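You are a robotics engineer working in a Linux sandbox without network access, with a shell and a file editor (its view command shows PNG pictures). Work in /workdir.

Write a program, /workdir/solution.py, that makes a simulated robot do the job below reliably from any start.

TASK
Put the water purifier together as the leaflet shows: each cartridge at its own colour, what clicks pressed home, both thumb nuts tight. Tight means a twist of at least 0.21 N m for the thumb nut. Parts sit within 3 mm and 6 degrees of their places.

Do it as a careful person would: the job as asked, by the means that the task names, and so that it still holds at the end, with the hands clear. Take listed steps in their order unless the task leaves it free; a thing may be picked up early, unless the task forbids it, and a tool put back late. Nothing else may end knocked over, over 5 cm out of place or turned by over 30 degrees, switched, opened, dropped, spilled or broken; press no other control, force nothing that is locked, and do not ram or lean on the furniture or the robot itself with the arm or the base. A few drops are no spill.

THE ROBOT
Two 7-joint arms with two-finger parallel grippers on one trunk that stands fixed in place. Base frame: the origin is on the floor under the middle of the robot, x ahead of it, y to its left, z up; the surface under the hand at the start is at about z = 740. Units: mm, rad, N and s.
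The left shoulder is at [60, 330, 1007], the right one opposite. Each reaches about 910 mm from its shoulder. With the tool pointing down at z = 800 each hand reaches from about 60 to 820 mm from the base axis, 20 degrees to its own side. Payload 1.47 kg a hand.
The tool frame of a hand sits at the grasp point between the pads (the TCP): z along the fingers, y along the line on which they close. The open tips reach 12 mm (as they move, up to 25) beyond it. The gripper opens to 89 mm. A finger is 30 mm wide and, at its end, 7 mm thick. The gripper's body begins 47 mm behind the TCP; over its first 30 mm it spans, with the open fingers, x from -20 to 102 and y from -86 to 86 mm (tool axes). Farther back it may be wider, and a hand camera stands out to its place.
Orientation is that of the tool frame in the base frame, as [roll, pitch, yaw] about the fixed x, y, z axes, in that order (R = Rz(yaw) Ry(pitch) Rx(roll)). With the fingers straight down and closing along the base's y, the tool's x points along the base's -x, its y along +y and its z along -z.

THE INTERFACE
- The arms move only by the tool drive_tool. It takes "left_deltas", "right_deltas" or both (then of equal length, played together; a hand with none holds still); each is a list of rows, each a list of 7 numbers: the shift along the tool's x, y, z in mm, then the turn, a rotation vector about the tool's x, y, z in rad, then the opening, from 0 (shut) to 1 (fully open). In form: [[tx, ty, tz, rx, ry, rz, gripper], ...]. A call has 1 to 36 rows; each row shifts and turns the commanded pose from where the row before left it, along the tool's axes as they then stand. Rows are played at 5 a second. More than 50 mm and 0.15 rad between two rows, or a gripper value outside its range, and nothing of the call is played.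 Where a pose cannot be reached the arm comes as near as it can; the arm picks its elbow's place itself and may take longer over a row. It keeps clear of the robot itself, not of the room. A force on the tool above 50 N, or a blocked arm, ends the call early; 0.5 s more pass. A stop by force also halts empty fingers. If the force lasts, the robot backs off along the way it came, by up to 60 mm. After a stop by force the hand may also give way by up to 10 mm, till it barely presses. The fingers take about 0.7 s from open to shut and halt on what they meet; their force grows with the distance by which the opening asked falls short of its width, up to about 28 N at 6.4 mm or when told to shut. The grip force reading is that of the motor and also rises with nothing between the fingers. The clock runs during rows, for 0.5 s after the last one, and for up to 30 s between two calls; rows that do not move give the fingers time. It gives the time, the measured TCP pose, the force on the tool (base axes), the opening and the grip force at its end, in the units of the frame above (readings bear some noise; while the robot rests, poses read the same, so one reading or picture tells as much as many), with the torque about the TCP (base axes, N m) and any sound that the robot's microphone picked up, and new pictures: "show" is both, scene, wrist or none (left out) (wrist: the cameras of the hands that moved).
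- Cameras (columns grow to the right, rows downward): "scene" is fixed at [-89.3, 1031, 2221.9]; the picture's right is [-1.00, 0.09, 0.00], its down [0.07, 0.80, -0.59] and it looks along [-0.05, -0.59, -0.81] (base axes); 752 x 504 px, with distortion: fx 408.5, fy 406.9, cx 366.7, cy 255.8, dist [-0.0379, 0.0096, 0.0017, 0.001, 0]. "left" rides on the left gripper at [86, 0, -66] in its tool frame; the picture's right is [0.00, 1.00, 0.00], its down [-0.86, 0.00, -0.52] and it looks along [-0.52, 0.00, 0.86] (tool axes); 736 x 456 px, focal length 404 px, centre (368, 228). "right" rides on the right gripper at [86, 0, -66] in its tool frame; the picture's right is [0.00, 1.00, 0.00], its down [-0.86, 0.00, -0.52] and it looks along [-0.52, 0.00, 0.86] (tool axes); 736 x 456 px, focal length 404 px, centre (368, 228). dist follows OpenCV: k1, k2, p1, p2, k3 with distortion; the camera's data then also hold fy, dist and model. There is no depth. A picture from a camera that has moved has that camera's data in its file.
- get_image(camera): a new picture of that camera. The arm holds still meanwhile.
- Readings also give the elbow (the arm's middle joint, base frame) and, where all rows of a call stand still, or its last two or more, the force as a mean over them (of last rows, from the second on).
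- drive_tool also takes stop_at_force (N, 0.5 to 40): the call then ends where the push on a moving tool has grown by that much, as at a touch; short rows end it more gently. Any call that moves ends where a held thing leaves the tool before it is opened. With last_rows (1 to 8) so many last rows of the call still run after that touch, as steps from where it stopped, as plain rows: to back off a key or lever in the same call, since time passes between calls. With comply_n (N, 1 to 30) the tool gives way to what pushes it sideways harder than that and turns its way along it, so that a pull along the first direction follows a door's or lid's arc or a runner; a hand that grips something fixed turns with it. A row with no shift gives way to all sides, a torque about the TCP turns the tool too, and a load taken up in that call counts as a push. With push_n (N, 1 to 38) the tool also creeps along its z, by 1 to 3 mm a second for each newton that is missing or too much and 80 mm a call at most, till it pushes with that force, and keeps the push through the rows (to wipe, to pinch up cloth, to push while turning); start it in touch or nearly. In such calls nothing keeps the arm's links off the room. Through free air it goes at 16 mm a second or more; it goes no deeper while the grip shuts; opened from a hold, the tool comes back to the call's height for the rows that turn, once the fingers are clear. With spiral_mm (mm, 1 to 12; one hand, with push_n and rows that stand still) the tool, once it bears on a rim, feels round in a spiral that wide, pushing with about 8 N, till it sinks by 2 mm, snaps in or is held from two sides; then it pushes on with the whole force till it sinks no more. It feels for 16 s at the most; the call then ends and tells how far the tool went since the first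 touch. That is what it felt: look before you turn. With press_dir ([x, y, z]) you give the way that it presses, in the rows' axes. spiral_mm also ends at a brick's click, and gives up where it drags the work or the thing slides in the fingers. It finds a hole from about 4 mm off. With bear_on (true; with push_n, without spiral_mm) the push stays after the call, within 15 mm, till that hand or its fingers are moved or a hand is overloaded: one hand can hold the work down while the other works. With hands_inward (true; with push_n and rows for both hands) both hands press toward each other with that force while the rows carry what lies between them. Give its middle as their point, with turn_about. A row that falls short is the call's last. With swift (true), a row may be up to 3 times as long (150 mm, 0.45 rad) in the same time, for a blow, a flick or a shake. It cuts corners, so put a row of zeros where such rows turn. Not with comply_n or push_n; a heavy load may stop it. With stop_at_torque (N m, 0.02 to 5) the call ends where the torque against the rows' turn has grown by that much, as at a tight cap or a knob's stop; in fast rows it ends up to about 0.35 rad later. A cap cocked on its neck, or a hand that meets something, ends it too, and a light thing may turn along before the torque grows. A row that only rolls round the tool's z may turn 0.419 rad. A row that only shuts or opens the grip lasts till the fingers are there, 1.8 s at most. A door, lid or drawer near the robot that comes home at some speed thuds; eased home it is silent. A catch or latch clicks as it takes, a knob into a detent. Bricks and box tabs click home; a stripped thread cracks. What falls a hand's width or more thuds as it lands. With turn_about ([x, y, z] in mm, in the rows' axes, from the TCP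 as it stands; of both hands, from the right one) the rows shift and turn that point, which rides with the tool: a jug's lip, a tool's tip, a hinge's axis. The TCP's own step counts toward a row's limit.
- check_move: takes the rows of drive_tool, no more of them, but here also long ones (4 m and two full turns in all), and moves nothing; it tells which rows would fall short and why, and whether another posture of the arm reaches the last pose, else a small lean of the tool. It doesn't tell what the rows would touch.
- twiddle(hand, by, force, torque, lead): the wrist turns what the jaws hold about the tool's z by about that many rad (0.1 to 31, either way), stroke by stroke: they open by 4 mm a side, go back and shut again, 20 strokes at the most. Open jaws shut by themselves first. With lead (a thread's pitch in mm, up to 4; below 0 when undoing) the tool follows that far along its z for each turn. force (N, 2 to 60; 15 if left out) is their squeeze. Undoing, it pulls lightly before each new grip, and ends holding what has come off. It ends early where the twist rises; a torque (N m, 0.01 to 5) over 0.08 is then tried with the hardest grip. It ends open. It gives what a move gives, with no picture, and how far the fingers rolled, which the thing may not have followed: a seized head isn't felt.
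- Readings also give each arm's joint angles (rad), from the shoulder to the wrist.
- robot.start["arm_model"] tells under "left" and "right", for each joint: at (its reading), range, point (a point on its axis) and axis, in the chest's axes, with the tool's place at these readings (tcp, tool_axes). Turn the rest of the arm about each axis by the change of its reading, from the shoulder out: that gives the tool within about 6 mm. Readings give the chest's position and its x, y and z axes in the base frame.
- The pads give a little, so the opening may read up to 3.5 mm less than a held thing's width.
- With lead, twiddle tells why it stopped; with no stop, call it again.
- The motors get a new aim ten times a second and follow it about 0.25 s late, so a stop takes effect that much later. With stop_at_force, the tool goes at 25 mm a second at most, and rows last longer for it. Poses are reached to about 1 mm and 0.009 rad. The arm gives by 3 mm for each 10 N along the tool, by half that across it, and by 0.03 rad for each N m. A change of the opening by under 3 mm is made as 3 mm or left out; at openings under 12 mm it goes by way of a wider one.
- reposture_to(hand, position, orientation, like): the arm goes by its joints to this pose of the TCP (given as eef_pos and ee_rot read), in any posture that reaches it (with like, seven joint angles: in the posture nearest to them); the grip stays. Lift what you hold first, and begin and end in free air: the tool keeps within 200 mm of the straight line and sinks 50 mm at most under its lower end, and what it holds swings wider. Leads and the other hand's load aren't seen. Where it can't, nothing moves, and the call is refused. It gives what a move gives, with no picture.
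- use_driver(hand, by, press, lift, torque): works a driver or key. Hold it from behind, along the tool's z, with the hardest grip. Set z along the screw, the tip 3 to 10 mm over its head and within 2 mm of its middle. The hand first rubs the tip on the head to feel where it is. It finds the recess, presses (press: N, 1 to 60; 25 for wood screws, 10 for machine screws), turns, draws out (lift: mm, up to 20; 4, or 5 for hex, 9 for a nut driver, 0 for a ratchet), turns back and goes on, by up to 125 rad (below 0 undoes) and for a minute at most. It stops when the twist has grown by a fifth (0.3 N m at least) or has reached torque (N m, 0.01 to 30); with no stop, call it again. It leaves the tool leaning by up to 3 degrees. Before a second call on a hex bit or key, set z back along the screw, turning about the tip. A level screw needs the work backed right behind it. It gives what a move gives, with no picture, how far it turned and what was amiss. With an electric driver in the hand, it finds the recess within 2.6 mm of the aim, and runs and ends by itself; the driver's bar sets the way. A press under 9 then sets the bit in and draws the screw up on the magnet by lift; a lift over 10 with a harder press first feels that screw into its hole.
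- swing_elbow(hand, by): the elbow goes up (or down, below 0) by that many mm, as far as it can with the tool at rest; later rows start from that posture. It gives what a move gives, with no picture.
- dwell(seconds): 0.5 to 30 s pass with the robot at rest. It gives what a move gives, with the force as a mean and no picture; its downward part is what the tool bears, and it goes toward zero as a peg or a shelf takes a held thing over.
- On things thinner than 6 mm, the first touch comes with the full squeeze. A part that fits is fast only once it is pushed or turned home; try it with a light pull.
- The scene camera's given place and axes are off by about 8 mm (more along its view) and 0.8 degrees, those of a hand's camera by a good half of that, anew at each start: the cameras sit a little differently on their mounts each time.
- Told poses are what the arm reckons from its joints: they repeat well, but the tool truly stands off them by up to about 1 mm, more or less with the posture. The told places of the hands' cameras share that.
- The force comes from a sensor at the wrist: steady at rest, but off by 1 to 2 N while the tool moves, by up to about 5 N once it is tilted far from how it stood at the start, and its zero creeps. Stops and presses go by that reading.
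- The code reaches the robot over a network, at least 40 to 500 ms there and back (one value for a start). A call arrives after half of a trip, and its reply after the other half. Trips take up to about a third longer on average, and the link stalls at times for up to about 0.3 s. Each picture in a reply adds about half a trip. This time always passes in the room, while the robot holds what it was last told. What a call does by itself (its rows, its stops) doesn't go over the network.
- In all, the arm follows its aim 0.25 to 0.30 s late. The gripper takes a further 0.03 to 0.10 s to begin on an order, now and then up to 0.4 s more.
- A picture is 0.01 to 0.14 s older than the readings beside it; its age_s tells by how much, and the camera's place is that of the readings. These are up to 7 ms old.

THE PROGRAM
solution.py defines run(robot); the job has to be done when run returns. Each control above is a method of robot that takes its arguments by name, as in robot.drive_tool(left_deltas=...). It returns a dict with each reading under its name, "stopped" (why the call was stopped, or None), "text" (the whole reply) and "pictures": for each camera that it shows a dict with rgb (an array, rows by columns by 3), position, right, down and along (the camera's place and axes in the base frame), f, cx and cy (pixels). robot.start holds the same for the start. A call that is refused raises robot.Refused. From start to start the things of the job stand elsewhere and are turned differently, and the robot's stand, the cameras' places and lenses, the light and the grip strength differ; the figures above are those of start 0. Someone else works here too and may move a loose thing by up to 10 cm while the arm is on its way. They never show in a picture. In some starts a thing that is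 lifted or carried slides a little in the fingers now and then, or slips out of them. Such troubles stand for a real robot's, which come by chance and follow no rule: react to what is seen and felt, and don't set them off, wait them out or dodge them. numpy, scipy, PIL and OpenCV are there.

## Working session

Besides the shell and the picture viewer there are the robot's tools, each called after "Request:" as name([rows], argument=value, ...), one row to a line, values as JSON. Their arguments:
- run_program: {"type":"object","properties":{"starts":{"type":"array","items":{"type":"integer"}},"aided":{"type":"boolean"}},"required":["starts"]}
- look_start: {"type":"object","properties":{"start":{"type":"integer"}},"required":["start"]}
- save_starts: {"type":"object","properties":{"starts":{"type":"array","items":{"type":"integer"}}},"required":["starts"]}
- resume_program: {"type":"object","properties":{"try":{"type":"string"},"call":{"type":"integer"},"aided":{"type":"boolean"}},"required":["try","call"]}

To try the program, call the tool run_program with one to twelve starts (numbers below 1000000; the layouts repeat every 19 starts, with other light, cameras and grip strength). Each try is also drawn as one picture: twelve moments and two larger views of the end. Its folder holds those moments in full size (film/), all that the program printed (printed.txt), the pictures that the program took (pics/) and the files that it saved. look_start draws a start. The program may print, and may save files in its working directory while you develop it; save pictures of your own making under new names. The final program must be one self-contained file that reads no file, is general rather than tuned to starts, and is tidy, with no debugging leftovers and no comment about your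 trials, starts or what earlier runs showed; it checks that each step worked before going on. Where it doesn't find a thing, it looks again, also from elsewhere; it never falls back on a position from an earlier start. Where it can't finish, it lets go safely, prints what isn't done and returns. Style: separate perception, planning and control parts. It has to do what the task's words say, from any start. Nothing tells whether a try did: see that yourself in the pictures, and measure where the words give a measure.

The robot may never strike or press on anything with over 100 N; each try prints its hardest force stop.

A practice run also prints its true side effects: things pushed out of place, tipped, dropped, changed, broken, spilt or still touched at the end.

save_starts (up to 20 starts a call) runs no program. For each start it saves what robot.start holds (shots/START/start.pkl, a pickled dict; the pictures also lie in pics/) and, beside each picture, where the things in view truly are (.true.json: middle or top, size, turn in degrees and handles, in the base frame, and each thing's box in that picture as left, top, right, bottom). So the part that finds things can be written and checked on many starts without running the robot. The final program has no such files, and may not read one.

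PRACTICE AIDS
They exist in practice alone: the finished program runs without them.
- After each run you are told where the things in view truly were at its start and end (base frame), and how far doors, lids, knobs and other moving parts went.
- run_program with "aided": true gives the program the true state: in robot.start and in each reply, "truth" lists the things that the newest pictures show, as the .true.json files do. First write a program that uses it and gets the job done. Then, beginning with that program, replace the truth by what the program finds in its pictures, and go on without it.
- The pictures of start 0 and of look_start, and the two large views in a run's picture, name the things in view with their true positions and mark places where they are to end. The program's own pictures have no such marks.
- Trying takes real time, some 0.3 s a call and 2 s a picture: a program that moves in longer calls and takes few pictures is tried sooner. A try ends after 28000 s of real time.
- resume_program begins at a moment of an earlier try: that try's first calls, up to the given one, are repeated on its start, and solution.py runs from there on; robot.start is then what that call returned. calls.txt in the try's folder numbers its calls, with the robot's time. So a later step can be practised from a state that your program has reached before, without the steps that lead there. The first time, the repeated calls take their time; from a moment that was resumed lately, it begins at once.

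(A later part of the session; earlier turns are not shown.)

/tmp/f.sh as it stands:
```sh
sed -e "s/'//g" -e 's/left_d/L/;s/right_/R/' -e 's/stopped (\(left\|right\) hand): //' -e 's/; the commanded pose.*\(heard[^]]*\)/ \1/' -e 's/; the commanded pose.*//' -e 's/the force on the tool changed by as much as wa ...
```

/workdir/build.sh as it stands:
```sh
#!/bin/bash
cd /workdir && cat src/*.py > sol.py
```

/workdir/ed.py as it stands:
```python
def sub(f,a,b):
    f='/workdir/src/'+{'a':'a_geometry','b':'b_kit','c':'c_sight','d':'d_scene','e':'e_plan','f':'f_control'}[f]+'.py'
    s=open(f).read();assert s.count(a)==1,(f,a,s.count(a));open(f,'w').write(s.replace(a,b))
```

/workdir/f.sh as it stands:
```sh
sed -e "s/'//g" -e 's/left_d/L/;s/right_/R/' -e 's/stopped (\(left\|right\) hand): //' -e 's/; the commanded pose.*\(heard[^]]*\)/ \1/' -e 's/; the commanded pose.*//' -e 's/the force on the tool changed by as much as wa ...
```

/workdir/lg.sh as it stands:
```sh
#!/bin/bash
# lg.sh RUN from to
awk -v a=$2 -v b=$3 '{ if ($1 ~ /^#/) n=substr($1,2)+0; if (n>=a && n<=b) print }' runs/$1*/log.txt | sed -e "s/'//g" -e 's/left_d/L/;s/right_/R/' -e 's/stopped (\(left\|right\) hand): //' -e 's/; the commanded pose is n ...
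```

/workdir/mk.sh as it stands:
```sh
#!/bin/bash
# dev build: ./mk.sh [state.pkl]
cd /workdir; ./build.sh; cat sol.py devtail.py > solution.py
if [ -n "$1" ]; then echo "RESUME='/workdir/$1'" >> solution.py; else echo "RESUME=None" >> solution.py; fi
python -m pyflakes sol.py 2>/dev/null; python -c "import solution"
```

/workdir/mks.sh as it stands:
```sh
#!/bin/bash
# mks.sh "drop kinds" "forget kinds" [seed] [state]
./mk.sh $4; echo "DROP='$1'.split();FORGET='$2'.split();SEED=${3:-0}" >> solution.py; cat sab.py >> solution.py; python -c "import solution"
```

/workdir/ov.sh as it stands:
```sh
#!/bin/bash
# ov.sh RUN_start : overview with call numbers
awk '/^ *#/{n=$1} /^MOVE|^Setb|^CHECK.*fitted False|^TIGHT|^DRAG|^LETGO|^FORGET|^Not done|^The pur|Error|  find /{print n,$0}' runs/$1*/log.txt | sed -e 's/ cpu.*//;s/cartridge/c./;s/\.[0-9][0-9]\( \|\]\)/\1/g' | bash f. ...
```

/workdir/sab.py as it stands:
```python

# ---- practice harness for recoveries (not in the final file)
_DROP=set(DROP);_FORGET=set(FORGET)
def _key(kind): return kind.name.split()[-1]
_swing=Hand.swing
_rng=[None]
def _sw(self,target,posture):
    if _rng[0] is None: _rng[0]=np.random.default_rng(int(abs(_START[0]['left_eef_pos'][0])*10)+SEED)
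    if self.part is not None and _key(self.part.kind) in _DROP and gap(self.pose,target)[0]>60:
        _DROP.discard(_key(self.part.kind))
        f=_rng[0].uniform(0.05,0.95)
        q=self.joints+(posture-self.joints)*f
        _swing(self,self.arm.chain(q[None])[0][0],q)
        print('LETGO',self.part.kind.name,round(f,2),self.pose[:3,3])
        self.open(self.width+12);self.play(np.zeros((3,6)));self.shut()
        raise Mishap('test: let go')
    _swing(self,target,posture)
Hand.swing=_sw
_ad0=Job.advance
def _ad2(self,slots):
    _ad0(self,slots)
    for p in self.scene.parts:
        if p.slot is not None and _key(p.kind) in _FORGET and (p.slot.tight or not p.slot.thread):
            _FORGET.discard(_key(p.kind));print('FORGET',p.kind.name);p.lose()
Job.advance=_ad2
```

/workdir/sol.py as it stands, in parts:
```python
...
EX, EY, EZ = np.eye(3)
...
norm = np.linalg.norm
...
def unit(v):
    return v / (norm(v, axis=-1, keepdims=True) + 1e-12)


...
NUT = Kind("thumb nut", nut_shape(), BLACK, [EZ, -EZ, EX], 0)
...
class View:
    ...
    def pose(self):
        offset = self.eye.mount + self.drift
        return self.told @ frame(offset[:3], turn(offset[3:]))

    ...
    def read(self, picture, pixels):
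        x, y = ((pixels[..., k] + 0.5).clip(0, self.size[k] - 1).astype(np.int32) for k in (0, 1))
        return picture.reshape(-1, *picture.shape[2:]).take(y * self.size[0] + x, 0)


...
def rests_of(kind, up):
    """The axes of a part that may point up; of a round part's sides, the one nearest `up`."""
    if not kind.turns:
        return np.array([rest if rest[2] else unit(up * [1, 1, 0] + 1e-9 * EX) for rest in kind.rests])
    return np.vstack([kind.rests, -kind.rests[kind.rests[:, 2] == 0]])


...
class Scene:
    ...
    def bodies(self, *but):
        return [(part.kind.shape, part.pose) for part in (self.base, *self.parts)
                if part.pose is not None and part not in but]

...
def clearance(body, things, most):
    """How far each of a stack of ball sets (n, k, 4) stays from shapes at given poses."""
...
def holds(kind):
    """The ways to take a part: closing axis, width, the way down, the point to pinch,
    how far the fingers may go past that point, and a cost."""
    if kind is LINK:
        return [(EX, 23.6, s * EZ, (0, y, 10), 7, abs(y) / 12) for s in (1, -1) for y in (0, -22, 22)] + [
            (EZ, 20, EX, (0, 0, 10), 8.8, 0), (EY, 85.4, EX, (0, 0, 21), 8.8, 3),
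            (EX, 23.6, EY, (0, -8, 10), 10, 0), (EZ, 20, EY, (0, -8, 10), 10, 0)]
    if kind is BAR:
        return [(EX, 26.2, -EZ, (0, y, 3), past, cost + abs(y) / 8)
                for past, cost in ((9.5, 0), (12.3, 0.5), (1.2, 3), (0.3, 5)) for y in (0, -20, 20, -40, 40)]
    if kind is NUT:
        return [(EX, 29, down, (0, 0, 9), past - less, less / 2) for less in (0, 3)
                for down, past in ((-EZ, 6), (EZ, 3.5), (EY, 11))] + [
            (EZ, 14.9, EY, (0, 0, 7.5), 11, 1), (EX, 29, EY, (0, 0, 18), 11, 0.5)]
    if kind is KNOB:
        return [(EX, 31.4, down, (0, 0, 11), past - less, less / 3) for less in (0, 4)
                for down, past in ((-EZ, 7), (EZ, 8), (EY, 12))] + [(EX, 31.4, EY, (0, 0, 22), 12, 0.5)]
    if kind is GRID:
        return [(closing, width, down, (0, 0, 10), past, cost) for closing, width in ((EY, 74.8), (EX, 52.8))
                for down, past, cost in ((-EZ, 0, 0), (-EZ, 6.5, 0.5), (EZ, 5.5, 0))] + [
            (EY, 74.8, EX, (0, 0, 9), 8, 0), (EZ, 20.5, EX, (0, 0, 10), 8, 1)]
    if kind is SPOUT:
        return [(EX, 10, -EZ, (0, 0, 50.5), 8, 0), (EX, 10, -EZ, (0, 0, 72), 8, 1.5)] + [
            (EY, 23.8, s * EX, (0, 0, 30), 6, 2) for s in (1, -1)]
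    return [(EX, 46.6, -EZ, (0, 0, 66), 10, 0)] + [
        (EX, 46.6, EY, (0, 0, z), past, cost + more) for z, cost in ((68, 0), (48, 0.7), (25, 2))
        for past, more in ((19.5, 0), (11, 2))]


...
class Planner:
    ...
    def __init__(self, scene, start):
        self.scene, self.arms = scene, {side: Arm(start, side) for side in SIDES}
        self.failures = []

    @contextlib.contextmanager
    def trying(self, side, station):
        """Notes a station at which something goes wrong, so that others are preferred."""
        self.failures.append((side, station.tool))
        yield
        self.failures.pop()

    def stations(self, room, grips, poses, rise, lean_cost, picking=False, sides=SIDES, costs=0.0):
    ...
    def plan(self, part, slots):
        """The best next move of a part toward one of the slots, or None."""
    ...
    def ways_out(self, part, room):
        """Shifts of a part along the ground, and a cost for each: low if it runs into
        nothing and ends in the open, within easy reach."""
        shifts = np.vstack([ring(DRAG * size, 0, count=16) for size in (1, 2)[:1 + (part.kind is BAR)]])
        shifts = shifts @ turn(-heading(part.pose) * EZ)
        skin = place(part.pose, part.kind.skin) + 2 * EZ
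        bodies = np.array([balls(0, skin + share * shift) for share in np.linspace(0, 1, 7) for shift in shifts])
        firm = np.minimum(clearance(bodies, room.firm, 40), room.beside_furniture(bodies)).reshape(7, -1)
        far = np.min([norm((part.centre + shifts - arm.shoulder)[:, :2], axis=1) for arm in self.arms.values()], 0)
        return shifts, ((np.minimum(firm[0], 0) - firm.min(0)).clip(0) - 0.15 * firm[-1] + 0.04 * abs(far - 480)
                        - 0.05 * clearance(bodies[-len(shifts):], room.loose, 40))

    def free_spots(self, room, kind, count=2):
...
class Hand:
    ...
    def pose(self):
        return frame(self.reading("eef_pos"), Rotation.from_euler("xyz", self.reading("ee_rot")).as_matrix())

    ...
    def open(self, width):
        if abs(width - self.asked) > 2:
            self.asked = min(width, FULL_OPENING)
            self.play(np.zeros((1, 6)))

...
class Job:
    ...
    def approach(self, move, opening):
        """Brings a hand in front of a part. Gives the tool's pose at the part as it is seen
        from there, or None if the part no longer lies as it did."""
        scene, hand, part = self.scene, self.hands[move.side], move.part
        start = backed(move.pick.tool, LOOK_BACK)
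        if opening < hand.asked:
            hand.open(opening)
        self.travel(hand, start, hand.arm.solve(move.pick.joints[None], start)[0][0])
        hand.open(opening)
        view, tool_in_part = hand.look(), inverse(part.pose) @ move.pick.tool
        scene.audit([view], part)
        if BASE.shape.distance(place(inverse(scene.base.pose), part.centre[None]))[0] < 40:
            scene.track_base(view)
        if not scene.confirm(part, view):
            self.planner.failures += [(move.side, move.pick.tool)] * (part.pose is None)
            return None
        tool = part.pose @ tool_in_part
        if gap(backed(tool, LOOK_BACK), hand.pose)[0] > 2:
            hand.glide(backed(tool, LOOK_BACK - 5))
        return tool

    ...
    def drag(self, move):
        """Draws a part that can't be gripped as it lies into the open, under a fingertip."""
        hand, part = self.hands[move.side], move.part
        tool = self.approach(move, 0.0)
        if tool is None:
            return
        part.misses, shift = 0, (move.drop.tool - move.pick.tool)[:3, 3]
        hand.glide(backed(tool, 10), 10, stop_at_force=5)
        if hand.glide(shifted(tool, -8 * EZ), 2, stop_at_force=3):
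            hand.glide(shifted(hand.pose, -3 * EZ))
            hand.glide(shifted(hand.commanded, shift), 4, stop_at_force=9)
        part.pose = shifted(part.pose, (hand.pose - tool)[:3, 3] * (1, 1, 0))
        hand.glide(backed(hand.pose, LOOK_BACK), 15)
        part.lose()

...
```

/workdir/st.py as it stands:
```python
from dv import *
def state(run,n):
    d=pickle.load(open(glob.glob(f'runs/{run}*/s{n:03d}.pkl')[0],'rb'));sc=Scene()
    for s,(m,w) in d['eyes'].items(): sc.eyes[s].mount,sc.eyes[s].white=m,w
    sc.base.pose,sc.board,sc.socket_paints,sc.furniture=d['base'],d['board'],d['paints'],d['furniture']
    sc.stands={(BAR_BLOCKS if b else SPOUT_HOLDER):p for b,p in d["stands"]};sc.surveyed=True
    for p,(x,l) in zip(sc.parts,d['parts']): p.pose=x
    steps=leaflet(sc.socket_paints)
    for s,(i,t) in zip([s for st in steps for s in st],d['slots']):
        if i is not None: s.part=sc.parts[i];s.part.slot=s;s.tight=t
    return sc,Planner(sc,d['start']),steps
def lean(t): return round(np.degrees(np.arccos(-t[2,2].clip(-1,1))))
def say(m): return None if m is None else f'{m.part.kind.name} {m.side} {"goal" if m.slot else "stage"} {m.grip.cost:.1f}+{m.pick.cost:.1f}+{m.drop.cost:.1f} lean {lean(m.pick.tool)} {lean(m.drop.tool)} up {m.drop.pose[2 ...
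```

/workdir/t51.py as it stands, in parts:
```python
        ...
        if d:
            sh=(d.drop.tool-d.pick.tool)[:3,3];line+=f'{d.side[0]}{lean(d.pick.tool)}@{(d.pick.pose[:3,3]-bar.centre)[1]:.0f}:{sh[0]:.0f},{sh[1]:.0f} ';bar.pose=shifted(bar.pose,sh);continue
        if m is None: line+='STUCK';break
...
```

```bash
cd /workdir && export OMP_NUM_THREADS=1 && python - <<'EOF'
from ed import sub
sub('e','''for past, cost in ((9.5, 0), (12.3, 0.5), (1.2, 3), (0.3, 5)) for y in (0, -20, 20, -40, 40)]''',
'''for past, cost in ((9.5, 0), (12.3, 0.5), (1.2, 3), (0.3, 5))
                for y in ((0, -20, 20, -40, 40) if past > 3 else [0])]''')
sub('e','''        self.failures = []

    @contextlib.contextmanager
    def trying(self, side, station):
        """Notes a station at which something goes wrong, so that others are preferred."""
        self.failures.append((side, station.tool))
        yield
        self.failures.pop()
''','''        self.failures, self.dead_ends = [], []

    def avoid(self, side, station):
        """Notes a station at which something went wrong, so that others are preferred."""
        self.failures.append((side, station.tool))

    @contextlib.contextmanager
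    def trying(self, side, station):
        try:
            yield
        except Exception:
            self.avoid(side, station)
            raise
''')
sub('e','''        nothing and ends in the open, within easy reach."""''','''        nothing and ends in the open, within easy reach, and not where it was stuck before."""''')
sub('e','''        far = np.min([norm((part.centre + shifts - arm.shoulder)[:, :2], axis=1) for arm in self.arms.values()], 0)
        return shifts, ((np.minimum(firm[0], 0) - firm.min(0)).clip(0) - 0.15 * firm[-1] + 0.04 * abs(far - 480)
                        - 0.05 * clearance(bodies[-len(shifts):], room.loose, 40))
''','''        ends = part.centre + shifts
        far = np.min([norm((ends - arm.shoulder)[:, :2], axis=1) for arm in self.arms.values()], 0)
        return shifts, ((np.minimum(firm[0], 0) - firm.min(0)).clip(0) - 0.15 * firm[-1] + 0.04 * abs(far - 480)
                        - 0.05 * clearance(bodies[-len(shifts):], room.loose, 40)
                        + 6 * sum(norm(ends - spot, axis=1) < 40 for spot in self.dead_ends))
''')
sub('f','''            self.planner.failures += [(move.side, move.pick.tool)] * (part.pose is None)
''','''            if part.pose is None:
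                self.planner.avoid(move.side, move.pick)
''')
sub('f','''        part.misses, shift = 0, (move.drop.tool - move.pick.tool)[:3, 3]
''','''        self.planner.dead_ends.append(part.centre)
        part.misses, shift = 0, (move.drop.tool - move.pick.tool)[:3, 3]
''')
EOF
sed -i 's/bar.pose=shifted(bar.pose,sh);continue/pl.dead_ends.append(bar.centre);bar.pose=shifted(bar.pose,sh);continue/' t51.py; ./build.sh;  (python t51.py f 19 20 21 22 24 25 26 | cut -c1-200 > o1.txt &  python t51.py f 23 27 29 30 31 33 35 36 37| cut -c1-200 > o2.txt; wait; cat o1.txt o2.txt | sed 's/ up 1.0 to [^]]*]//g;s/goal//' | bash f.sh 190)
```

```text
19 [709. -86. 752.] r25@-110:0,-120 r0@-110:0,-120 | right 3+0+0 lean 0 0 3
19 [795. -86. 752.] r25@0:0,-60 r25@0:0,-120 r25@0:-46,-111 | right 3+0+0 lean 0 0 6
19 [807. -86. 752.] r25@0:-46,-38 r25@0:-56,-106 r0@-105:-56,-106 | right 3+1.2+0.4 lean 20 20 4
20 [709. -35. 752.] r25@-110:0,-120 r0@-110:0,-60 | right 3+0+0 lean 0 0 3
20 [795. -35. 752.] r25@0:0,-120 r25@0:-85,-85 | right 3+0+0 lean 0 0 4
20 [807. -35. 752.] l25@105:-35,115 | left 3+1.5+1.1 lean 32 32 1
21 [709. -86. 752.] r25@-110:0,-120 r0@-110:0,-120 | right 3+0+0 lean 0 0 3
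21 [795. -86. 752.] r25@0:0,-60 r25@0:-46,-111 | right 3+0+0 lean 0 0 4
21 [807. -86. 752.] r25@0:-46,-38 r25@0:-56,-106 r0@-105:-56,-106 | right 3+1.1+0.4 lean 20 20 4
22 [709. -35. 752.] r25@-110:0,-120 r0@-110:0,-120 | right 3+0+0 lean 0 0 3
22 [795. -35. 752.] r25@0:0,-120 r25@0:-85,-85 | right 3+0+0 lean 0 0 4
22 [807. -35. 752.] l25@105:-35,115 | left 3+1.4+1.1 lean 32 32 1
24 [709. -85. 752.] r25@-110:0,-120 r0@-110:0,-120 | right 3+0+0 lean 0 0 3
24 [795. -85. 752.] r25@0:0,-120 r25@0:-85,-85 | right 3+0+0 lean 0 0 4
24 [807. -85. 752.] r25@0:-46,-38 r25@0:-56,-106 r0@-105:18,-57 | right 3+0+0 lean 0 0 4
25 [709. 64. 752.] l25@110:0,120 l0@110:0,120 | left 3+0+0 lean 0 0 3
25 [795. 64. 752.] l25@0:0,120 l25@0:0,120 l25@0:-55,23 | left 3+0+0 lean 0 0 6
25 [807. 64. 752.] l25@105:-77,92 | left 3+4+0.1 lean 10 10 1
26 [709. -85. 752.] r25@-110:0,-120 r0@-110:0,-60 | right 3+0+0 lean 0 0 3
26 [795. -85. 752.] r25@0:0,-120 r25@0:0,-120 r25@0:-23,-55 | right 3+1.7+0.1 lean 10 10 6
26 [807. -85. 752.] r25@0:-46,-38 r25@0:-56,-106 r0@-105:18,-57 | right 3+0+0 lean 0 0 4
23 [758. -36. 751.] r25@-110:0,-120 r25@-110:0,-60 | right 3+0.6+0.6 lean 10 10 3
23 [844. -36. 751.] r25@-110:0,-120 r25@-110:0,-120 r25@0:-23,-55 r25@0:-111,-46 | right 3+1+1.1 lean 32 32 7
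23 [856. -36. 751.] l25@105:-35,115 | left 3+3.7+2.8 lean 45 45 1
27 [759. 15. 752.] l25@110:0,120 l25@110:0,120 | left 3+0.4+0.4 lean 20 20 3
27 [845. 15. 752.] l25@110:0,120 l25@110:0,120 l25@0:-60,0 l25@0:-120,0 | left 3+0.2+0.4 lean 20 20 6
27 [857. 15. 752.] l25@105:-77,92 l0@105:-18,57 l25@0:-106,56 | left 3+0.2+0.4 lean 20 20 4
29 [709. 15. 752.] l25@110:0,120 l0@110:0,120 | left 3+0+0 lean 0 0 3
29 [795. 15. 752.] l25@110:0,120 l25@0:0,120 l25@0:-55,23 | left 3+0+0 lean 0 0 7
29 [807. 15. 752.] l25@105:-35,115 | left 3+1.4+1.1 lean 32 32 1
30 [709. -35. 752.] r25@-110:0,-120 r0@-110:0,-60 | right 3+0+0 lean 0 0 3
30 [795. -35. 752.] r25@0:0,-120 r25@0:0,-120 r25@0:-46,-111 | right 3+0+0 lean 0 0 6
30 [807. -35. 752.] l25@105:-35,115 | left 3+1.4+1.1 lean 32 32 1
31 [709. 15. 751.] l25@110:0,120 l0@110:0,120 | left 3+0+0 lean 0 0 3
31 [795. 15. 751.] l25@110:0,120 l25@0:0,120 l25@0:-60,0 | left 3+0+0 lean 0 0 6
31 [807. 15. 751.] l25@105:-35,115 | left 3+1.3+1.1 lean 32 32 1
33 [759. 15. 752.] l25@110:0,120 l25@110:0,120 | left 3+0.4+0.4 lean 20 20 2
33 [845. 15. 752.] l25@110:0,120 l25@110:0,120 l25@0:-60,0 l25@0:-120,0 | left 3+0.2+0.4 lean 20 20 6
33 [857. 15. 752.] l25@105:-77,92 l0@105:-18,57 l25@0:-106,56 | left 3+0.2+0.4 lean 20 20 4
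35 [709. 15. 752.] l25@110:0,120 l0@110:0,120 | left 3+0+0 lean 0 0 3
35 [795. 15. 752.] l25@110:0,120 l25@0:0,120 l25@0:-60,0 | left 3+0+0 lean 0 0 6
35 [807. 15. 752.] l25@105:-35,115 | left 3+0.8+1.1 lean 32 32 1
36 [709. -86. 752.] r25@-110:0,-60 r0@-110:0,-120 | right 3+0+0 lean 0 0 2
36 [795. -86. 752.] r25@0:0,-120 r25@0:0,-120 r25@0:-42,-42 | right 3+0+0 lean 0 0 6
36 [807. -86. 752.] r25@0:-46,-38 r25@0:-56,-106 r0@-105:18,-57 | right 3+0+0 lean 0 0 4
37 [708. 15. 751.] l25@110:0,120 l0@110:0,120 | left 3+0+0 lean 0 0 3
37 [794. 15. 751.] l25@110:0,120 l25@0:0,120 l25@0:-55,23 | left 3+0+0 lean 0 0 6
37 [806. 15. 751.] l25@105:-35,115 | left 3+1+0.4 lean 20 20 1
```

```bash
cd /workdir && ./mks.sh "cartridge link bar nut knob grid spout" "" 0
```

```text
(no output)
```

Request:
run_program(starts=[43,47,53,57])

```text
start 43: the program ran to its end; ended at 1274 s after 634 calls; force stops 0; side effects: none; picture: runs/037_start43/film.png
truly, at the start (base frame, mm): clamp bar middle [755.0, -85.0, 764.0], turned -90.0 degrees; drip grid middle [501.0, -379.0, 759.0], turned -131.0 degrees; sediment cartridge middle [695.0, 235.0, 799.0], turned -90.0 degrees; carbon cartridge middle [602.0, 134.0, 772.0], turned -14.0 degrees; membrane cartridge middle [587.0, 266.0, 772.0], turned -15.0 degrees; mineral cartridge middle [691.0, 174.0, 772.0], turned 49.0 degrees; link piece middle [736.0, -357.0, 759.0], turned -15.0 degrees; link piece middle [772.0, -421.0, 759.0], turned -177.0 degrees; thumb nut middle [442.0, 191.0, 747.0], turned 25.0 degrees; thumb nut middle [525.0, 301.0, 756.0], turned 75.0 degrees; spout middle [605.0, -400.0, 800.0], turned -90.0 degrees; flow knob middle [649.0, -404.0, 760.0], turned -149.0 degrees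; purifier base middle [608.0, -85.0, 823.0], turned -90.0 degrees; brown purifier board middle [655.0, -85.0, 751.0], turned -90.0 degrees; blue shorts middle [620.0, 441.0, 777.0], its own corners (two of the hem, then the upper outer ends) [[609.0, 396.0, 745.0], [739.0, 405.0, 745.0], [738.0, 509.0, 750.0], [589.0, 535.0, 746.0]], the middle of its top edge [695.0, 462.0, 745.0], 18% lying open; washing basket middle [640.0, 448.0, 780.0], turned 0.0 degrees
truly, at the end (base frame, mm): clamp bar middle [647.0, -86.0, 874.0], turned -90.0 degrees; drip grid middle [567.0, -131.0, 771.0], turned 90.0 degrees; sediment cartridge middle [646.0, 5.0, 811.0], turned -109.0 degrees; carbon cartridge middle [646.0, -55.0, 811.0], turned 173.0 degrees; membrane cartridge middle [646.0, -115.0, 811.0], turned 89.0 degrees; mineral cartridge middle [646.0, -175.0, 811.0], turned -94.0 degrees; link piece middle [646.0, -145.0, 861.0], turned -90.0 degrees; link piece middle [646.0, -25.0, 861.0], turned -90.0 degrees; thumb nut middle [646.0, -225.0, 885.0], turned -115.0 degrees; thumb nut middle [646.0, 55.0, 885.0], turned 93.0 degrees; spout middle [566.0, -173.0, 814.0], turned -90.0 degrees; flow knob middle [566.0, 5.0, 778.0], turned 52.0 degrees
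truly, parts that move: hall end sliding door slides from 660 (shut) to 0 (open) mm: 0 at the start, 0 to 0 on the way, 0 at the end; rice bin lever slides from 0 (shut) to 40 (open) mm: -0 at the start, -0 to -0 on the way, -0 at the end
DRAG bar left cost 8.9 lean 45 from [706.86 -77.82 752.43] by [ -0.01 
DRAG bar left cost 4.5 lean 0 from [712.04  39.11 752.33] by [ -3.91 1
Setback: stopped (left hand): the held thing left the tool; the comman
Setback: the fingers did not close on the spout
The purifier is put together. cpu 155

start 47: the program ran to its end; ended at 1214 s after 604 calls; force stops 0; side effects: none; picture: runs/037_start47/film.png
truly, at the start (base frame, mm): clamp bar middle [755.0, 15.0, 764.0], turned -90.0 degrees; drip grid middle [493.0, -313.0, 759.0], turned 20.0 degrees; sediment cartridge middle [695.0, 335.0, 799.0], turned -90.0 degrees; carbon cartridge middle [605.0, 250.0, 799.0], turned -90.0 degrees; membrane cartridge middle [593.0, 366.0, 772.0], turned -5.0 degrees; mineral cartridge middle [695.0, 250.0, 799.0], turned -90.0 degrees; link piece middle [766.0, -226.0, 759.0], turned -179.0 degrees; link piece middle [760.0, -402.0, 757.0], turned -17.0 degrees; thumb nut middle [548.0, 220.0, 756.0], turned -162.0 degrees; thumb nut middle [402.0, 355.0, 747.0], turned 27.0 degrees; spout middle [605.0, -300.0, 800.0], turned -90.0 degrees; flow knob middle [760.0, -318.0, 760.0], turned -127.0 degrees; purifier base middle [609.0, 15.0, 823.0], turned -90.0 degrees; brown purifier board middle [655.0, 15.0, 751.0], turned -90.0 degrees
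truly, at the end (base frame, mm): clamp bar middle [646.0, 15.0, 874.0], turned -90.0 degrees; drip grid middle [567.0, -30.0, 771.0], turned 90.0 degrees; sediment cartridge middle [646.0, 105.0, 811.0], turned 140.0 degrees; carbon cartridge middle [646.0, 45.0, 812.0], turned 65.0 degrees; membrane cartridge middle [646.0, -15.0, 811.0], turned -2.0 degrees; mineral cartridge middle [646.0, -75.0, 811.0], turned 8.0 degrees; link piece middle [646.0, -45.0, 861.0], turned 90.0 degrees; link piece middle [646.0, 75.0, 861.0], turned 90.0 degrees; thumb nut middle [646.0, -125.0, 885.0], turned 141.0 degrees; thumb nut middle [646.0, 155.0, 885.0], turned -110.0 degrees; spout middle [566.0, -73.0, 814.0], turned -90.0 degrees; flow knob middle [566.0, 105.0, 778.0], turned -180.0 degrees
truly, parts that move: rice bin lever slides from 0 (shut) to 40 (open) mm: -0 at the start, -0 to -0 on the way, -0 at the end; hall end sliding door slides from 660 (shut) to 0 (open) mm: 0 at the start, 0 to 0 on the way, 0 at the end
Setback: the red cartridge can't be brought there as it is held
DRAG bar left cost 6.1 lean 0 from [721.4    6.45 751.08] by [ -0.57 1
Setback: stopped in row 4 (right hand): the held thing left the tool; 
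The purifier is put together. cpu 146

start 53: the program ran to its end; ended at 1795 s after 864 calls; force stops 0; side effects: none; picture: runs/037_start53/film.png
truly, at the start (base frame, mm): clamp bar middle [805.0, 115.0, 764.0], turned -90.0 degrees; drip grid middle [499.0, -90.0, 755.0], turned 170.0 degrees; sediment cartridge middle [709.0, 445.0, 772.0], turned 72.0 degrees; carbon cartridge middle [650.0, 347.0, 772.0], turned 23.0 degrees; membrane cartridge middle [592.0, 484.0, 772.0], turned -97.0 degrees; mineral cartridge middle [745.0, 350.0, 799.0], turned -90.0 degrees; link piece middle [737.0, -182.0, 759.0], turned -118.0 degrees; link piece middle [859.0, -191.0, 759.0], turned -52.0 degrees; thumb nut middle [547.0, 360.0, 756.0], turned -10.0 degrees; thumb nut middle [492.0, 396.0, 747.0], turned 114.0 degrees; spout middle [655.0, -200.0, 801.0], turned -90.0 degrees; flow knob middle [738.0, -281.0, 760.0], turned 101.0 degrees; blue shorts middle [669.0, 642.0, 777.0], its own corners (two of the hem, then the upper outer ends) [[659.0, 596.0, 745.0], [789.0, 605.0, 745.0], [787.0, 710.0, 750.0], [639.0, 735.0, 746.0]], the middle of its top edge [745.0, 662.0, 745.0], 18% lying open; washing basket middle [690.0, 648.0, 780.0], turned 0.0 degrees
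truly, at the end (base frame, mm): clamp bar middle [696.0, 116.0, 874.0], turned -90.0 degrees; drip grid middle [617.0, 70.0, 771.0], turned -89.0 degrees; sediment cartridge middle [696.0, 205.0, 811.0], turned 8.0 degrees; carbon cartridge middle [696.0, 145.0, 812.0], turned -108.0 degrees; membrane cartridge middle [696.0, 85.0, 811.0], turned -27.0 degrees; mineral cartridge middle [696.0, 25.0, 811.0], turned 146.0 degrees; link piece middle [696.0, 175.0, 861.0], turned 90.0 degrees; link piece middle [696.0, 55.0, 861.0], turned -90.0 degrees; thumb nut middle [696.0, -25.0, 885.0], turned -133.0 degrees; thumb nut middle [696.0, 255.0, 885.0], turned -35.0 degrees; spout middle [616.0, 27.0, 814.0], turned -90.0 degrees; flow knob middle [616.0, 205.0, 778.0], turned 91.0 degrees
truly, parts that move: hall end sliding door slides from 660 (shut) to 0 (open) mm: 0 at the start, 0 to 0 on the way, 0 at the end; rice bin lever slides from 0 (shut) to 40 (open) mm: -0 at the start, -0 to -0 on the way, -0 at the end
DRAG bar left cost 9.0 lean 25 from [840.88 228.15 752.95] by [ -6.08 
DRAG bar left cost 6.8 lean 25 from [833.58 348.28 752.98] by [-56.93 
Setback: the knob is not in the hand as it should be
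Setback: the fingers did not close on the spout
The purifier is put together. cpu 243

start 57: the program ran to its end; ended at 1623 s after 813 calls; force stops 0; side effects: none; picture: runs/037_start57/film.png
truly, at the start (base frame, mm): clamp bar middle [755.0, -85.0, 764.0], turned -90.0 degrees; drip grid middle [452.0, -231.0, 756.0], turned 46.0 degrees; sediment cartridge middle [695.0, 235.0, 799.0], turned -90.0 degrees; carbon cartridge middle [604.0, 193.0, 772.0], turned 149.0 degrees; membrane cartridge middle [579.0, 293.0, 772.0], turned 129.0 degrees; mineral cartridge middle [681.0, 161.0, 772.0], turned 18.0 degrees; link piece middle [730.0, -325.0, 759.0], turned -90.0 degrees; link piece middle [738.0, -448.0, 759.0], turned -69.0 degrees; thumb nut middle [529.0, 214.0, 756.0], turned 177.0 degrees; thumb nut middle [505.0, 275.0, 756.0], turned -150.0 degrees; spout middle [605.0, -400.0, 801.0], turned -90.0 degrees; flow knob middle [808.0, -354.0, 760.0], turned -62.0 degrees; blue shorts middle [620.0, 441.0, 777.0], its own corners (two of the hem, then the upper outer ends) [[609.0, 396.0, 745.0], [739.0, 405.0, 745.0], [738.0, 509.0, 750.0], [589.0, 535.0, 746.0]], the middle of its top edge [695.0, 462.0, 745.0], 18% lying open; purifier base middle [608.0, -85.0, 823.0], turned -90.0 degrees; washing basket middle [640.0, 448.0, 780.0], turned 0.0 degrees; brown purifier board middle [655.0, -85.0, 751.0], turned -90.0 degrees
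truly, at the end (base frame, mm): clamp bar middle [647.0, -85.0, 874.0], turned 90.0 degrees; drip grid middle [566.0, -129.0, 771.0], turned -90.0 degrees; sediment cartridge middle [646.0, 5.0, 811.0], turned -123.0 degrees; carbon cartridge middle [646.0, -55.0, 811.0], turned 102.0 degrees; membrane cartridge middle [646.0, -115.0, 812.0], turned -113.0 degrees; mineral cartridge middle [646.0, -175.0, 812.0], turned 103.0 degrees; link piece middle [646.0, -145.0, 861.0], turned -91.0 degrees; link piece middle [646.0, -25.0, 861.0], turned 89.0 degrees; thumb nut middle [646.0, 55.0, 885.0], turned -15.0 degrees; thumb nut middle [646.0, -225.0, 885.0], turned 59.0 degrees; spout middle [566.0, -173.0, 814.0], turned -90.0 degrees; flow knob middle [566.0, 5.0, 778.0], turned -9.0 degrees
truly, parts that move: rice bin lever slides from 0 (shut) to 40 (open) mm: -0 at the start, -0 to -0 on the way, -0 at the end; hall end sliding door slides from 660 (shut) to 0 (open) mm: 0 at the start, 0 to 0 on the way, 0 at the end
Setback: stopped (left hand): the held thing left the tool; the comman
Setback: stopped in row 3 (right hand): the held thing left the tool; 
Setback: stopped in row 5 (right hand): the held thing left the tool; 
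Setback: stopped in row 5 (right hand): the held thing left the tool; 
The purifier is put together. cpu 153
```

```bash
cd /workdir && for s in 53 57; do echo == $s; ./ov.sh 037_start$s 112 | awk '/LETGO/{p=1} p' | grep -v "Setback: test" | sed 's/ to \[.*//;s/ cost / /' ; done
```

```text
== 53
#35 LETGO red c. 0.6 [744.3 150. 963.2]
#44 find red c. True [847 155 783] up [ 0 0 -0] agree 0.92
#44 MOVE green c. left goal 0+1.1+2.8 lean 45 45 from [650 346 772]
#63 MOVE yellow c. left stage 0.7+2.2+5.6 lean 45 45 from [709 445 772]
#81 MOVE yellow c. left goal 0+0+0 lean 1 0 from [439 79 792]
#100 MOVE red c. left stage 0.7+0.4+8.9 lean 27 45 from [847 155 783]
#111 Setback: the held thing left the tool
#117 find red c. True [442 80 763] up [-0 -1. -0. ] agree 0.83
#117 MOVE red c. left goal 0+1.1+2.9 lean 45 45 from [442 80 763]
#139 MOVE blue c. left stage 2+1.9+6.9 lean 35 58 from [592 483 772]
#156 MOVE blue c. left goal 0+0+0 lean 1 0 from [358 78 792]
#174 MOVE link right goal 0+0.8+2.3 lean 20 20 from [ 736 -182 759]
#186 LETGO link 0 [658.5 19.4 975.2]
#198 find link False 
#201 find link False 
#204 find link False 
#204 find link False 
#216 find link False 
#227 find link True [640 19 779] up [ 0 0 -0] agree 0.54
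#227 MOVE link right goal 3+0.6+2.1 lean 32 32 from [ 858 -190 759]
#246 MOVE link right stage 4.7+1+8.3 lean 6 32 from [640 19 779]
#263 MOVE link left goal 0+0+0.4 lean 10 10 from [358.6 80 750]
#282 MOVE bar left goal 1.7+2.2+0.4 lean 22 21 from [804.7 114 764]
#292 LETGO bar 0 [791.1 110.3 880.9]
#301 find bar True [837 109 753] up [-0. 0. 1.] agree 0.98
#301 DRAG bar left 10.1 lean 25 from [837 109 753] by [ -0.2 120. 0. ]
#316 find bar True [840 228 752] up [-0. 0. 1.] agree 1.00
#316 DRAG bar left 9 lean 25 from [840 228 752] by [ -6 119 0. ]
#331 find bar True [833 348 752] up [-0. 0. 1.] agree 0.99
#331 DRAG bar left 6.8 lean 25 from [833 348 752] by [-56 18 0. ]
#344 find bar True [784 363 753.3 ] up [-0. 0. 1.] agree 1.00
#344 MOVE bar left goal 3+1.2+0.4 lean 20 20 from [784 363 753.3 ]
#363 MOVE thumb nut left goal 0+0+0.2 lean 0 0 from [547 359 757]
#374 LETGO thumb nut 0 [646.6 275.3 945.9]
#383 find thumb nut True [647 317 757] up [ 0. 0. -1.] agree 0.82
#383 MOVE thumb nut left goal 0+0+0.2 lean 0 0 from [492 396.2 748]
#444 TIGHT True
#444 MOVE thumb nut left stage 0+2.9+10.3 lean 58 32 from [647 317 757]
#462 find thumb nut True [343 79 748] up [ 0. 0. -1.] agree 0.88
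#462 MOVE thumb nut right stage 0+2.9+10.3 lean 58 32 from [343 79 748]
#479 find thumb nut True [342 74 748] up [-0. 0. -1.] agree 0.85
#479 MOVE thumb nut right stage 0+2.9+10.3 lean 58 32 from [342 74 748]
#497 find thumb nut True [341 80 748] up [ 0. -0. -1.] agree 0.92
#497 MOVE thumb nut right stage 0+2.9+10.3 lean 58 32 from [341 80 748]
#513 find thumb nut False 
#519 find thumb nut True [327 76.9 748] up [ 0. 0. -1.] agree 0.84
#519 MOVE thumb nut right stage 0+2.9+10.3 lean 58 32 from [327 76.9 748]
#537 find thumb nut False 
#542 find thumb nut True [357 81 755] up [-0 -0 0. ] agree 0.75
#542 MOVE thumb nut right goal 0+1.1+3.1 lean 45 45 from [357 81 755]
#609 TIGHT True
#609 MOVE grid right goal 0+0+0.8 lean 7 0 from [499 -89 755]
#619 LETGO grid 0 [612.3 60.2 837.1]
#629 find grid True [614 56 779] up [-0 -0. 1. ] agree 0.80
#629 MOVE grid left goal 0+0.7+1.2 lean 19 20 from [614 56 779]
#646 MOVE knob right goal 0+0+3.9 lean 11 20 from [ 737 -281 760]
#656 LETGO knob 0 [607.1 80.2 975.1]
#666 find knob True [624 140 771] up [0 0 1. ] agree 0.88
#666 MOVE knob left goal 0+1.2+0.5 lean 10 10 from [624 140 771]
#685 Setback: the knob is not in the hand as it should be
#698 find knob True [381 38 751] up [0. 0. 1.] agree 0.96
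#698 MOVE knob left goal 0+0+0.5 lean 0 0 from [381 38 751]
#717 MOVE spout right goal 0+0+0 lean 3 0 from [ 654 -200 801]
#729 LETGO spout 0 [586.8 -35. 886.5]
#738 find spout False 
#742 find spout False 
#746 find spout False 
#746 find spout True [582 47 781.2 ] up [-0 -0 0] agree 0.57
#746 MOVE spout right goal 0+0+1.4 lean 6 32 from [582 47 781.2 ]
#753 Setback: the fingers did not close on the spout
#760 find spout True [556 20 764] up [-0 -0 -0] agree 0.81
#760 MOVE spout left stage 2+3+5.5 lean 50 45 from [556 20 764]
#778 find spout False 
#785 find spout True [363 38 749] up [-1. 0 -0] agree 0.83
#785 MOVE spout right stage 2+1.7+5.5 lean 50 45 from [363 38 749]
#801 find spout False 
#806 find spout True [429 -9 747] up [-1. 0. -0] agree 0.90
#806 MOVE spout left stage 2+1.6+5.5 lean 50 45 from [429 -9 747]
#828 find spout True [383 46 748] up [-1. 0 -0] agree 0.87
#828 MOVE spout right goal 2+3.6+2.4 lean 61 32 from [383 46 748]
#864 The purifier is put together.
== 57
#36 LETGO yellow c. 0 [647.5 142.6 963.7]
#45 find green c. True [570 214 772] up [ 1. -0 -0. ] agree 0.92
#45 find yellow c. True [555 134 772] up [ 1. -0 -0. ] agree 0.90
#45 MOVE yellow c. left goal 0+3.6+1.1 lean 58 32 from [555 134 772]
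#69 MOVE green c. left goal 2.7+1.8+2.8 lean 47 45 from [570 214 772]
#74 find red c. True [680.2 201 799] up [ 0. -0. 1.] agree 0.55
#88 MOVE red c. left goal 0+0.2+2.3 lean 20 20 from [680.2 201 799]
#93 find red c. True [702 167 772] up [ 1. -0 0. ] agree 0.98
#93 MOVE blue c. left stage 0+1.1+5.6 lean 45 45 from [578.3 292 772]
#110 MOVE blue c. right goal 0+0+0 lean 0 0 from [379 59 791]
#120 Setback: the held thing left the tool
#129 find blue c. True [ 394.1 -189 763] up [ 1. -0 -0. ] agree 0.93
#129 MOVE blue c. right goal 0+3.3+4.2 lean 45 45 from [ 394.1 -189 763]
#147 MOVE red c. left stage 4+1.7+8.9 lean 35 58 from [702 167 772]
#167 MOVE red c. right goal 0+0+0 lean 1 0 from [400 20.5 796.3 ]
#187 MOVE link right goal 0+0+0.3 lean 10 10 from [ 729 -325 759]
#198 LETGO link 0 [ 725.9 -229.2 891.4]
#207 find link True [ 713 -196 759] up [ 0. 0. -1.] agree 0.88
#207 MOVE link right goal 0+0+0.3 lean 10 10 from [ 737 -448.8 759]
#226 MOVE link right stage 4.8+5.7+8.3 lean 60 32 from [ 713 -196 759]
#244 MOVE link right goal 0+2.7+1.1 lean 57 32 from [401 20 784]
#266 MOVE bar right goal 0+1.5+0.4 lean 20 20 from [754 -85 764]
#276 LETGO bar 0 [683.4 -82.4 949.9]
#285 find bar True [709 -81 752.4 ] up [ 0. -0. 1.] agree 0.99
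#285 DRAG bar right 5.7 lean 25 from [709 -81 752.4 ] by [ 0 -120. 0. ]
#300 find bar True [ 715 -195 752] up [-0. -0. 1.] agree 0.99
#300 DRAG bar right 3.7 lean 0 from [ 715 -195 752] by [ -4 -119.9 0. ]
#313 find grid True [ 452 -241 753] up [-0 0 -0] agree 0.83
#313 find bar True [ 712 -310 752] up [-0. -0. 1.] agree 0.98
#313 MOVE bar right goal 3+0+0.1 lean 0 0 from [ 712 -310 752]
#332 MOVE thumb nut left goal 0+0+0.4 lean 0 0 from [504.9 274 756]
#343 LETGO thumb nut 0 [530.9 237.8 867. ]
#352 find thumb nut False 
#354 find thumb nut True [534 239 760] up [ 0 -0 0] agree 0.75
#354 MOVE thumb nut left goal 0+0.1+0.4 lean 0 0 from [528 213 756]
#415 TIGHT True
#415 MOVE thumb nut left stage 0+0.1+4.8 lean 13 20 from [534 239 760]
#419 find thumb nut True [533 234 756] up [0. 0. 1.] agree 0.86
#419 MOVE thumb nut left stage 0+0+4.7 lean 0 0 from [533 234 756]
#426 Setback: the held thing left the tool
#432 find thumb nut True [497 141 756] up [0. 0. 1.] agree 0.97
#432 MOVE thumb nut right goal 0+0.5+0.3 lean 0 0 from [497 141 756]
#492 TIGHT True
#492 MOVE knob right goal 0+0.2+0.9 lean 20 20 from [ 808 -354 760]
#502 Setback: stopped in row 3: the held thing left the tool
#509 find knob True [ 798 -356 760] up [-0. 0. 1.] agree 0.93
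#509 MOVE knob right goal 0+0.1+0.5 lean 10 10 from [ 798 -356 760]
#519 LETGO knob 0 [ 749.8 -201.8 928.6]
#529 find knob True [ 747 -202 760] up [ 0. -0. 1.] agree 0.93
#529 MOVE knob right goal 0+0+0.5 lean 10 10 from [ 747 -202 760]
#548 MOVE grid right stage 0+0.9+8.9 lean 41 45 from [ 452 -241 753]
#560 LETGO grid 0 [ 428. -209.2 825.6]
#569 find grid True [ 436 -206 750. ] up [0. 0. 1.] agree 0.76
#569 MOVE grid right goal 0+0+0.9 lean 10 10 from [ 436 -206 750. ]
#586 MOVE spout right goal 0+0+0 lean 3 0 from [ 604 -401. 800]
#598 LETGO spout 0 [ 559.5 -271.2 882.2]
#608 find spout True [ 589 -223 765] up [-0 -0 0] agree 0.76
#608 MOVE spout right stage 2+1+8.3 lean 28 17 from [ 589 -223 765]
#625 MOVE spout right stage 2+1.5+5.5 lean 49 45 from [380 39 747]
#643 MOVE spout right goal 0+0.3+1.4 lean 27 32 from [379 -40 792]
#648 find spout False 
#653 find spout True [378 -22 748] up [-1. -0 -0] agree 0.80
#653 MOVE spout right goal 2+4.1+2.4 lean 61 32 from [378 -22 748]
#664 Setback: stopped in row 5: the held thing left the tool
#670 find spout True [378 -58.4 747.3 ] up [-1. -0 -0.1 ] agree 0.90
#670 MOVE spout left stage 2+1.7+5.5 lean 50 45 from [378 -58.4 747.3 ]
#689 find spout False 
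#695 find spout True [379 53 748] up [-1. -0 -0] agree 0.84
#695 MOVE spout right stage 2+1.4+5.5 lean 48 45 from [379 53 748]
#711 MOVE spout right goal 1.5+0.3+0.4 lean 26 20 from [379 -36.9 792]
#716 find spout True [383 -29 748] up [-1. -0 -0] agree 0.92
#716 MOVE spout right stage 2+1.4+5.5 lean 48 45 from [383 -29 748]
#733 find spout False 
#738 find spout True [377 -26 748] up [-1. -0 -0] agree 0.82
#738 MOVE spout right stage 2+1.4+5.5 lean 48 45 from [377 -26 748]
#744 Setback: stopped in row 5: the held thing left the tool
#751 find spout True [381 -25 748] up [-1. -0 -0] agree 0.82
#751 MOVE spout left stage 2+1.4+5.5 lean 48 45 from [381 -25 748]
#770 MOVE spout right goal 0+0.4+1.4 lean 29 32 from [381 38 792]
#776 find spout False 
#784 find spout True [383 23 756] up [-0. -0 0] agree 0.79
#784 MOVE spout right goal 0+0.1+1.4 lean 19 32 from [383 23 756]
#813 The purifier is put together.
```

```bash
cd /workdir && ./lg.sh 037_start53 462 479 400 | grep -v route | bash f.sh 170; ls runs/037_start53/k4[4-9]*.pkl | tr '\n' ' ' | sed 's/runs.037_start53.//g'
```

```text
 #462 t982.8 drive {L: 1x[0,0,0,0,0,0,0.42],show: wrist} -> [411.6,80.6,810.9] F [-0.1,0.1,0.5] Tz 0 w 38
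 track thumb nut agree 0.26 due 490 shift [-1.3 -0.53 0.34] turn [-0.01 -0.21 0.04] at [358.26 79.49 761.98]
 find thumb nut True [343.11 79.72 748.26] up [ 0. 0. -1.] agree 0.88 cpu 0.4
MOVE thumb nut right stage cost 0+2.9+10.3 lean 58 32 from [343.11 79.72 748.26] to [367.45 80. 761.95]
 #463 t985.4 drive {R: 1x[0,0,0,0,0,0,0.53]} -> [280.6,-450.6,1080.4] F [0.3,0.1,-0.1] Tz 0.03 w 46.9
 #464 t987.9 repos {positi: [280,450,1080],like: [-0.5,-0.78,-0,2.36,-0,1.56,-0.5]} -> [279.4,450.1,1079.6] F [0.1,0.1,0.3] Tz -0.01 w 38 q [-0.48,-0.78,-0.01,2.36,-0,1.5
 #465 t991.1 repos {positi: [394.96,72.99,795.95],like: [0.59,1.05,0.01,1.12,0.61,1.8,-2.54]} -> [395.8,73.4,796] F [0.7,-0.6,0.7] Tz -0.06 w 46.9 q [0.56,1.05,0.06,1.12,
 #466 t991.9 drive {R: 1x[0,0,0,0,0,0,0.53],show: wrist} -> [395.8,73.4,795.6] F [0.5,-0.3,0] Tz -0.04 w 46.9
 track thumb nut agree 0.83 due 491 shift [2.88 1.94 0.45] turn [-0.13 0.17 0.38] at [345.99 81.66 748.71]
 #467 t993.1 drive {R: 1x[-1.17,2.73,2.52,0.01,0,-0,0.53]} -> [394.3,76,793.7] F [0.8,-0.1,0.4] Tz -0.01 w 46.9
 #468 t996.1 drive {R: 12x[0,0,3.75,0,0,0,0.53],stop_a: 6} -> [355.7,81.4,769.3] F [0.5,-0.2,0.4] Tz -0.02 w 46.9
 #469 t997.3 drive {R: 1x[0,0,0,0,0,0,0]} -> [356.2,80.5,769.3] F [0.4,-0.3,0.5] Tz -0.03 w 28.7
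 #470 t998.9 drive {R: 5x[4.25,-0.01,-2.64,0,0,0,0],stop_a: 7} -> [355.8,80.5,794.2] F [0.6,-0.3,-0.1] Tz -0.03 w 28.7
 #471 t999.7 drive {R: 1x[0,0,0,0,0,0,0],show: wrist} -> [355.9,80.6,794.1] F [0.6,-0.3,-0.1] Tz -0.03 w 28.7
 track thumb nut agree 0.75 due 627 shift [-0.88 0.35 -0.17] turn [0.33 0.64 0.18] at [346.26 82.73 772.88]
 #472 t1001.3 drive {R: 2x[17.54,-17.06,0.25,0,-0,-0,0]} -> [332.4,48.2,822.9] F [0.4,-0.3,-0.1] Tz -0.03 w 28.7
 #473 t1006.1 repos {positi: [381.37,80.5,796.34],like: [0.74,0.71,0.01,1.54,0.37,1.35,0.57]} -> [381.3,81.1,796.6] F [0.4,-0.1,-0.1] Tz -0.01 w 28.7 q [0.73,0.71,0.03,1.
 #474 t1007 drive {R: 1x[0,0,0,0,0,0,0],show: wrist} -> [381.6,80.7,796.6] F [0.5,-0.2,0] Tz -0.02 w 28.7
 track thumb nut agree 0.54 due 618 shift [ 0.35 -0.19 -0.5 ] turn [-0.1 1.83 -0.3 ] at [360.69 80.72 787.52]
 #475 t1008.3 drive {R: 1x[4.03,0.27,6.81,0,-0.03,0.01,0]} -> [381.7,80.5,788.7] F [0.3,0.2,0.2] Tz 0.01 w 28.7
 #476 t1010.7 drive {R: 9x[1.13,-0.01,1.65,0,0,0,0],stop_a: 4} -> [381.5,80,771.1] F [0.4,-0.2,-0.2] Tz -0.01 w 28.7
 #477 t1011.7 drive {R: 1x[0,0,0,0,0,0,0.43]} -> [381.3,80,771] F [0.5,-0.1,0] Tz 0 w 38.3
 #478 t1013.3 drive {R: 4x[-0,0,-12.5,0,0,0,0.43]} -> [410.3,80.5,812.6] F [0.5,-0.2,0.1] Tz -0.02 w 38.3
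 #479 t1014.1 drive {R: 1x[0,0,0,0,0,0,0.43],show: wrist} -> [410.2,80.6,812.6] F [0.5,-0.3,0] Tz -0.03 w 38.3
 track thumb nut agree 0.35 due 488 shift [-0.48 -1.09 0.23] turn [ 0.02 -0.3 -0.42] at [359.93 78.79 762.86]
 find thumb nut True [342.88 74.55 748.27] up [-0. 0. -1.] agree 0.85 cpu 0.4
MOVE thumb nut right stage cost 0+2.9+10.3 lean 58 32 from [342.88 74.55 748.27] to [367.45 80. 761.95]
k444.pkl k449.pkl k453.pkl k457.pkl k462.pkl k466.pkl k471.pkl k474.pkl k479.pkl k483.pkl k488.pkl k492.pkl k497.pkl 
```

```bash
cd /workdir && export OMP_NUM_THREADS=1 && python - <<'EOF'
from ed import sub
sub('e','''        """Moves to a free spot that both arms reach, with the part as nearly upright as can be."""''',
'''        """Moves to a free spot that both arms reach, with the part as nearly upright as can be.
        A nut may be left tipped over its rim, from where it topples upright."""''')
sub('e','''        for rest in sorted(rests_of(kind, -EY), key=lambda rest: -rest[2]):
''','''        rests = [*rests_of(kind, -EY)] + [unit(0.47 * EZ - EY)] * (kind is NUT)
        for rest in sorted(rests, key=lambda rest: -rest[2]):
''')
EOF
./build.sh; cat > t53.py <<'EOF'
from st import *
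for n in (444,462,497):
    sc,pl,steps=state('037_start53',n)
    p=[p for p in sc.parts if p.kind is NUT and p.slot is None][0]
    print(p.centre,p.pose[2,:3],say(pl.plan(p,[s for s in steps[3] if s.part is None])))
EOF
python t53.py; cat > lint.py <<'EOF'
import ast,collections,re,sys
src=open('sol.py').read();t=ast.parse(src)
names=collections.Counter(re.findall(r'[A-Za-z_]\w*',re.sub(r'"""[\s\S]*?"""|#.*','',src)))
defs=set()
for n in ast.walk(t):
    if isinstance(n,(ast.FunctionDef,ast.ClassDef)): defs.add(n.name)
    if isinstance(n,ast.Name) and isinstance(n.ctx,ast.Store): defs.add(n.id)
    if isinstance(n,ast.Attribute) and isinstance(n.ctx,ast.Store): defs.add(n.attr)
    if isinstance(n,ast.alias): defs.add(n.asname or n.name)
print('once:',[d for d in defs if names[d]<2])
loads={n.attr for n in ast.walk(t) if isinstance(n,ast.Attribute) and isinstance(n.ctx,ast.Load)}
print('attrs never read:',{n.attr for n in ast.walk(t) if isinstance(n,ast.Attribute) and isinstance(n.ctx,ast.Store)}-loads)
for f in ast.walk(t):
    if isinstance(f,ast.FunctionDef):
        st={n.id for n in ast.walk(f) if isinstance(n,ast.Name) and isinstance(n.ctx,ast.Store)}|{a.arg for a in f.args.args}
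        ld={n.id for n in ast.walk(f) if isinstance(n,ast.Name) and isinstance(n.ctx,ast.Load)}
        u=st-ld-{'_','self'}
        if u: print(f.name,u)
L=src.split('\n');print(len(L),'lines; >120:',[(i+1,len(l)) for i,l in enumerate(L) if len(l)>120])
EOF
python lint.py
```

```text
[647.97 317.64 757.12] [ 0.  0. -1.] thumb nut left stage 0.0+2.9+10.3 lean 58 32 up 0.0 to [367.  80. 762.]
[343.11  79.72 748.26] [ 0.  0. -1.] thumb nut right stage 0.0+2.9+10.3 lean 58 32 up 0.0 to [367.  80. 762.]
[341.64  80.22 748.29] [ 0. -0. -1.] thumb nut right stage 0.0+2.9+10.3 lean 58 32 up 0.0 to [367.  80. 762.]
once: ['run']
attrs never read: {'index'}
2393 lines; >120: [(365, 121), (2330, 121)]
```

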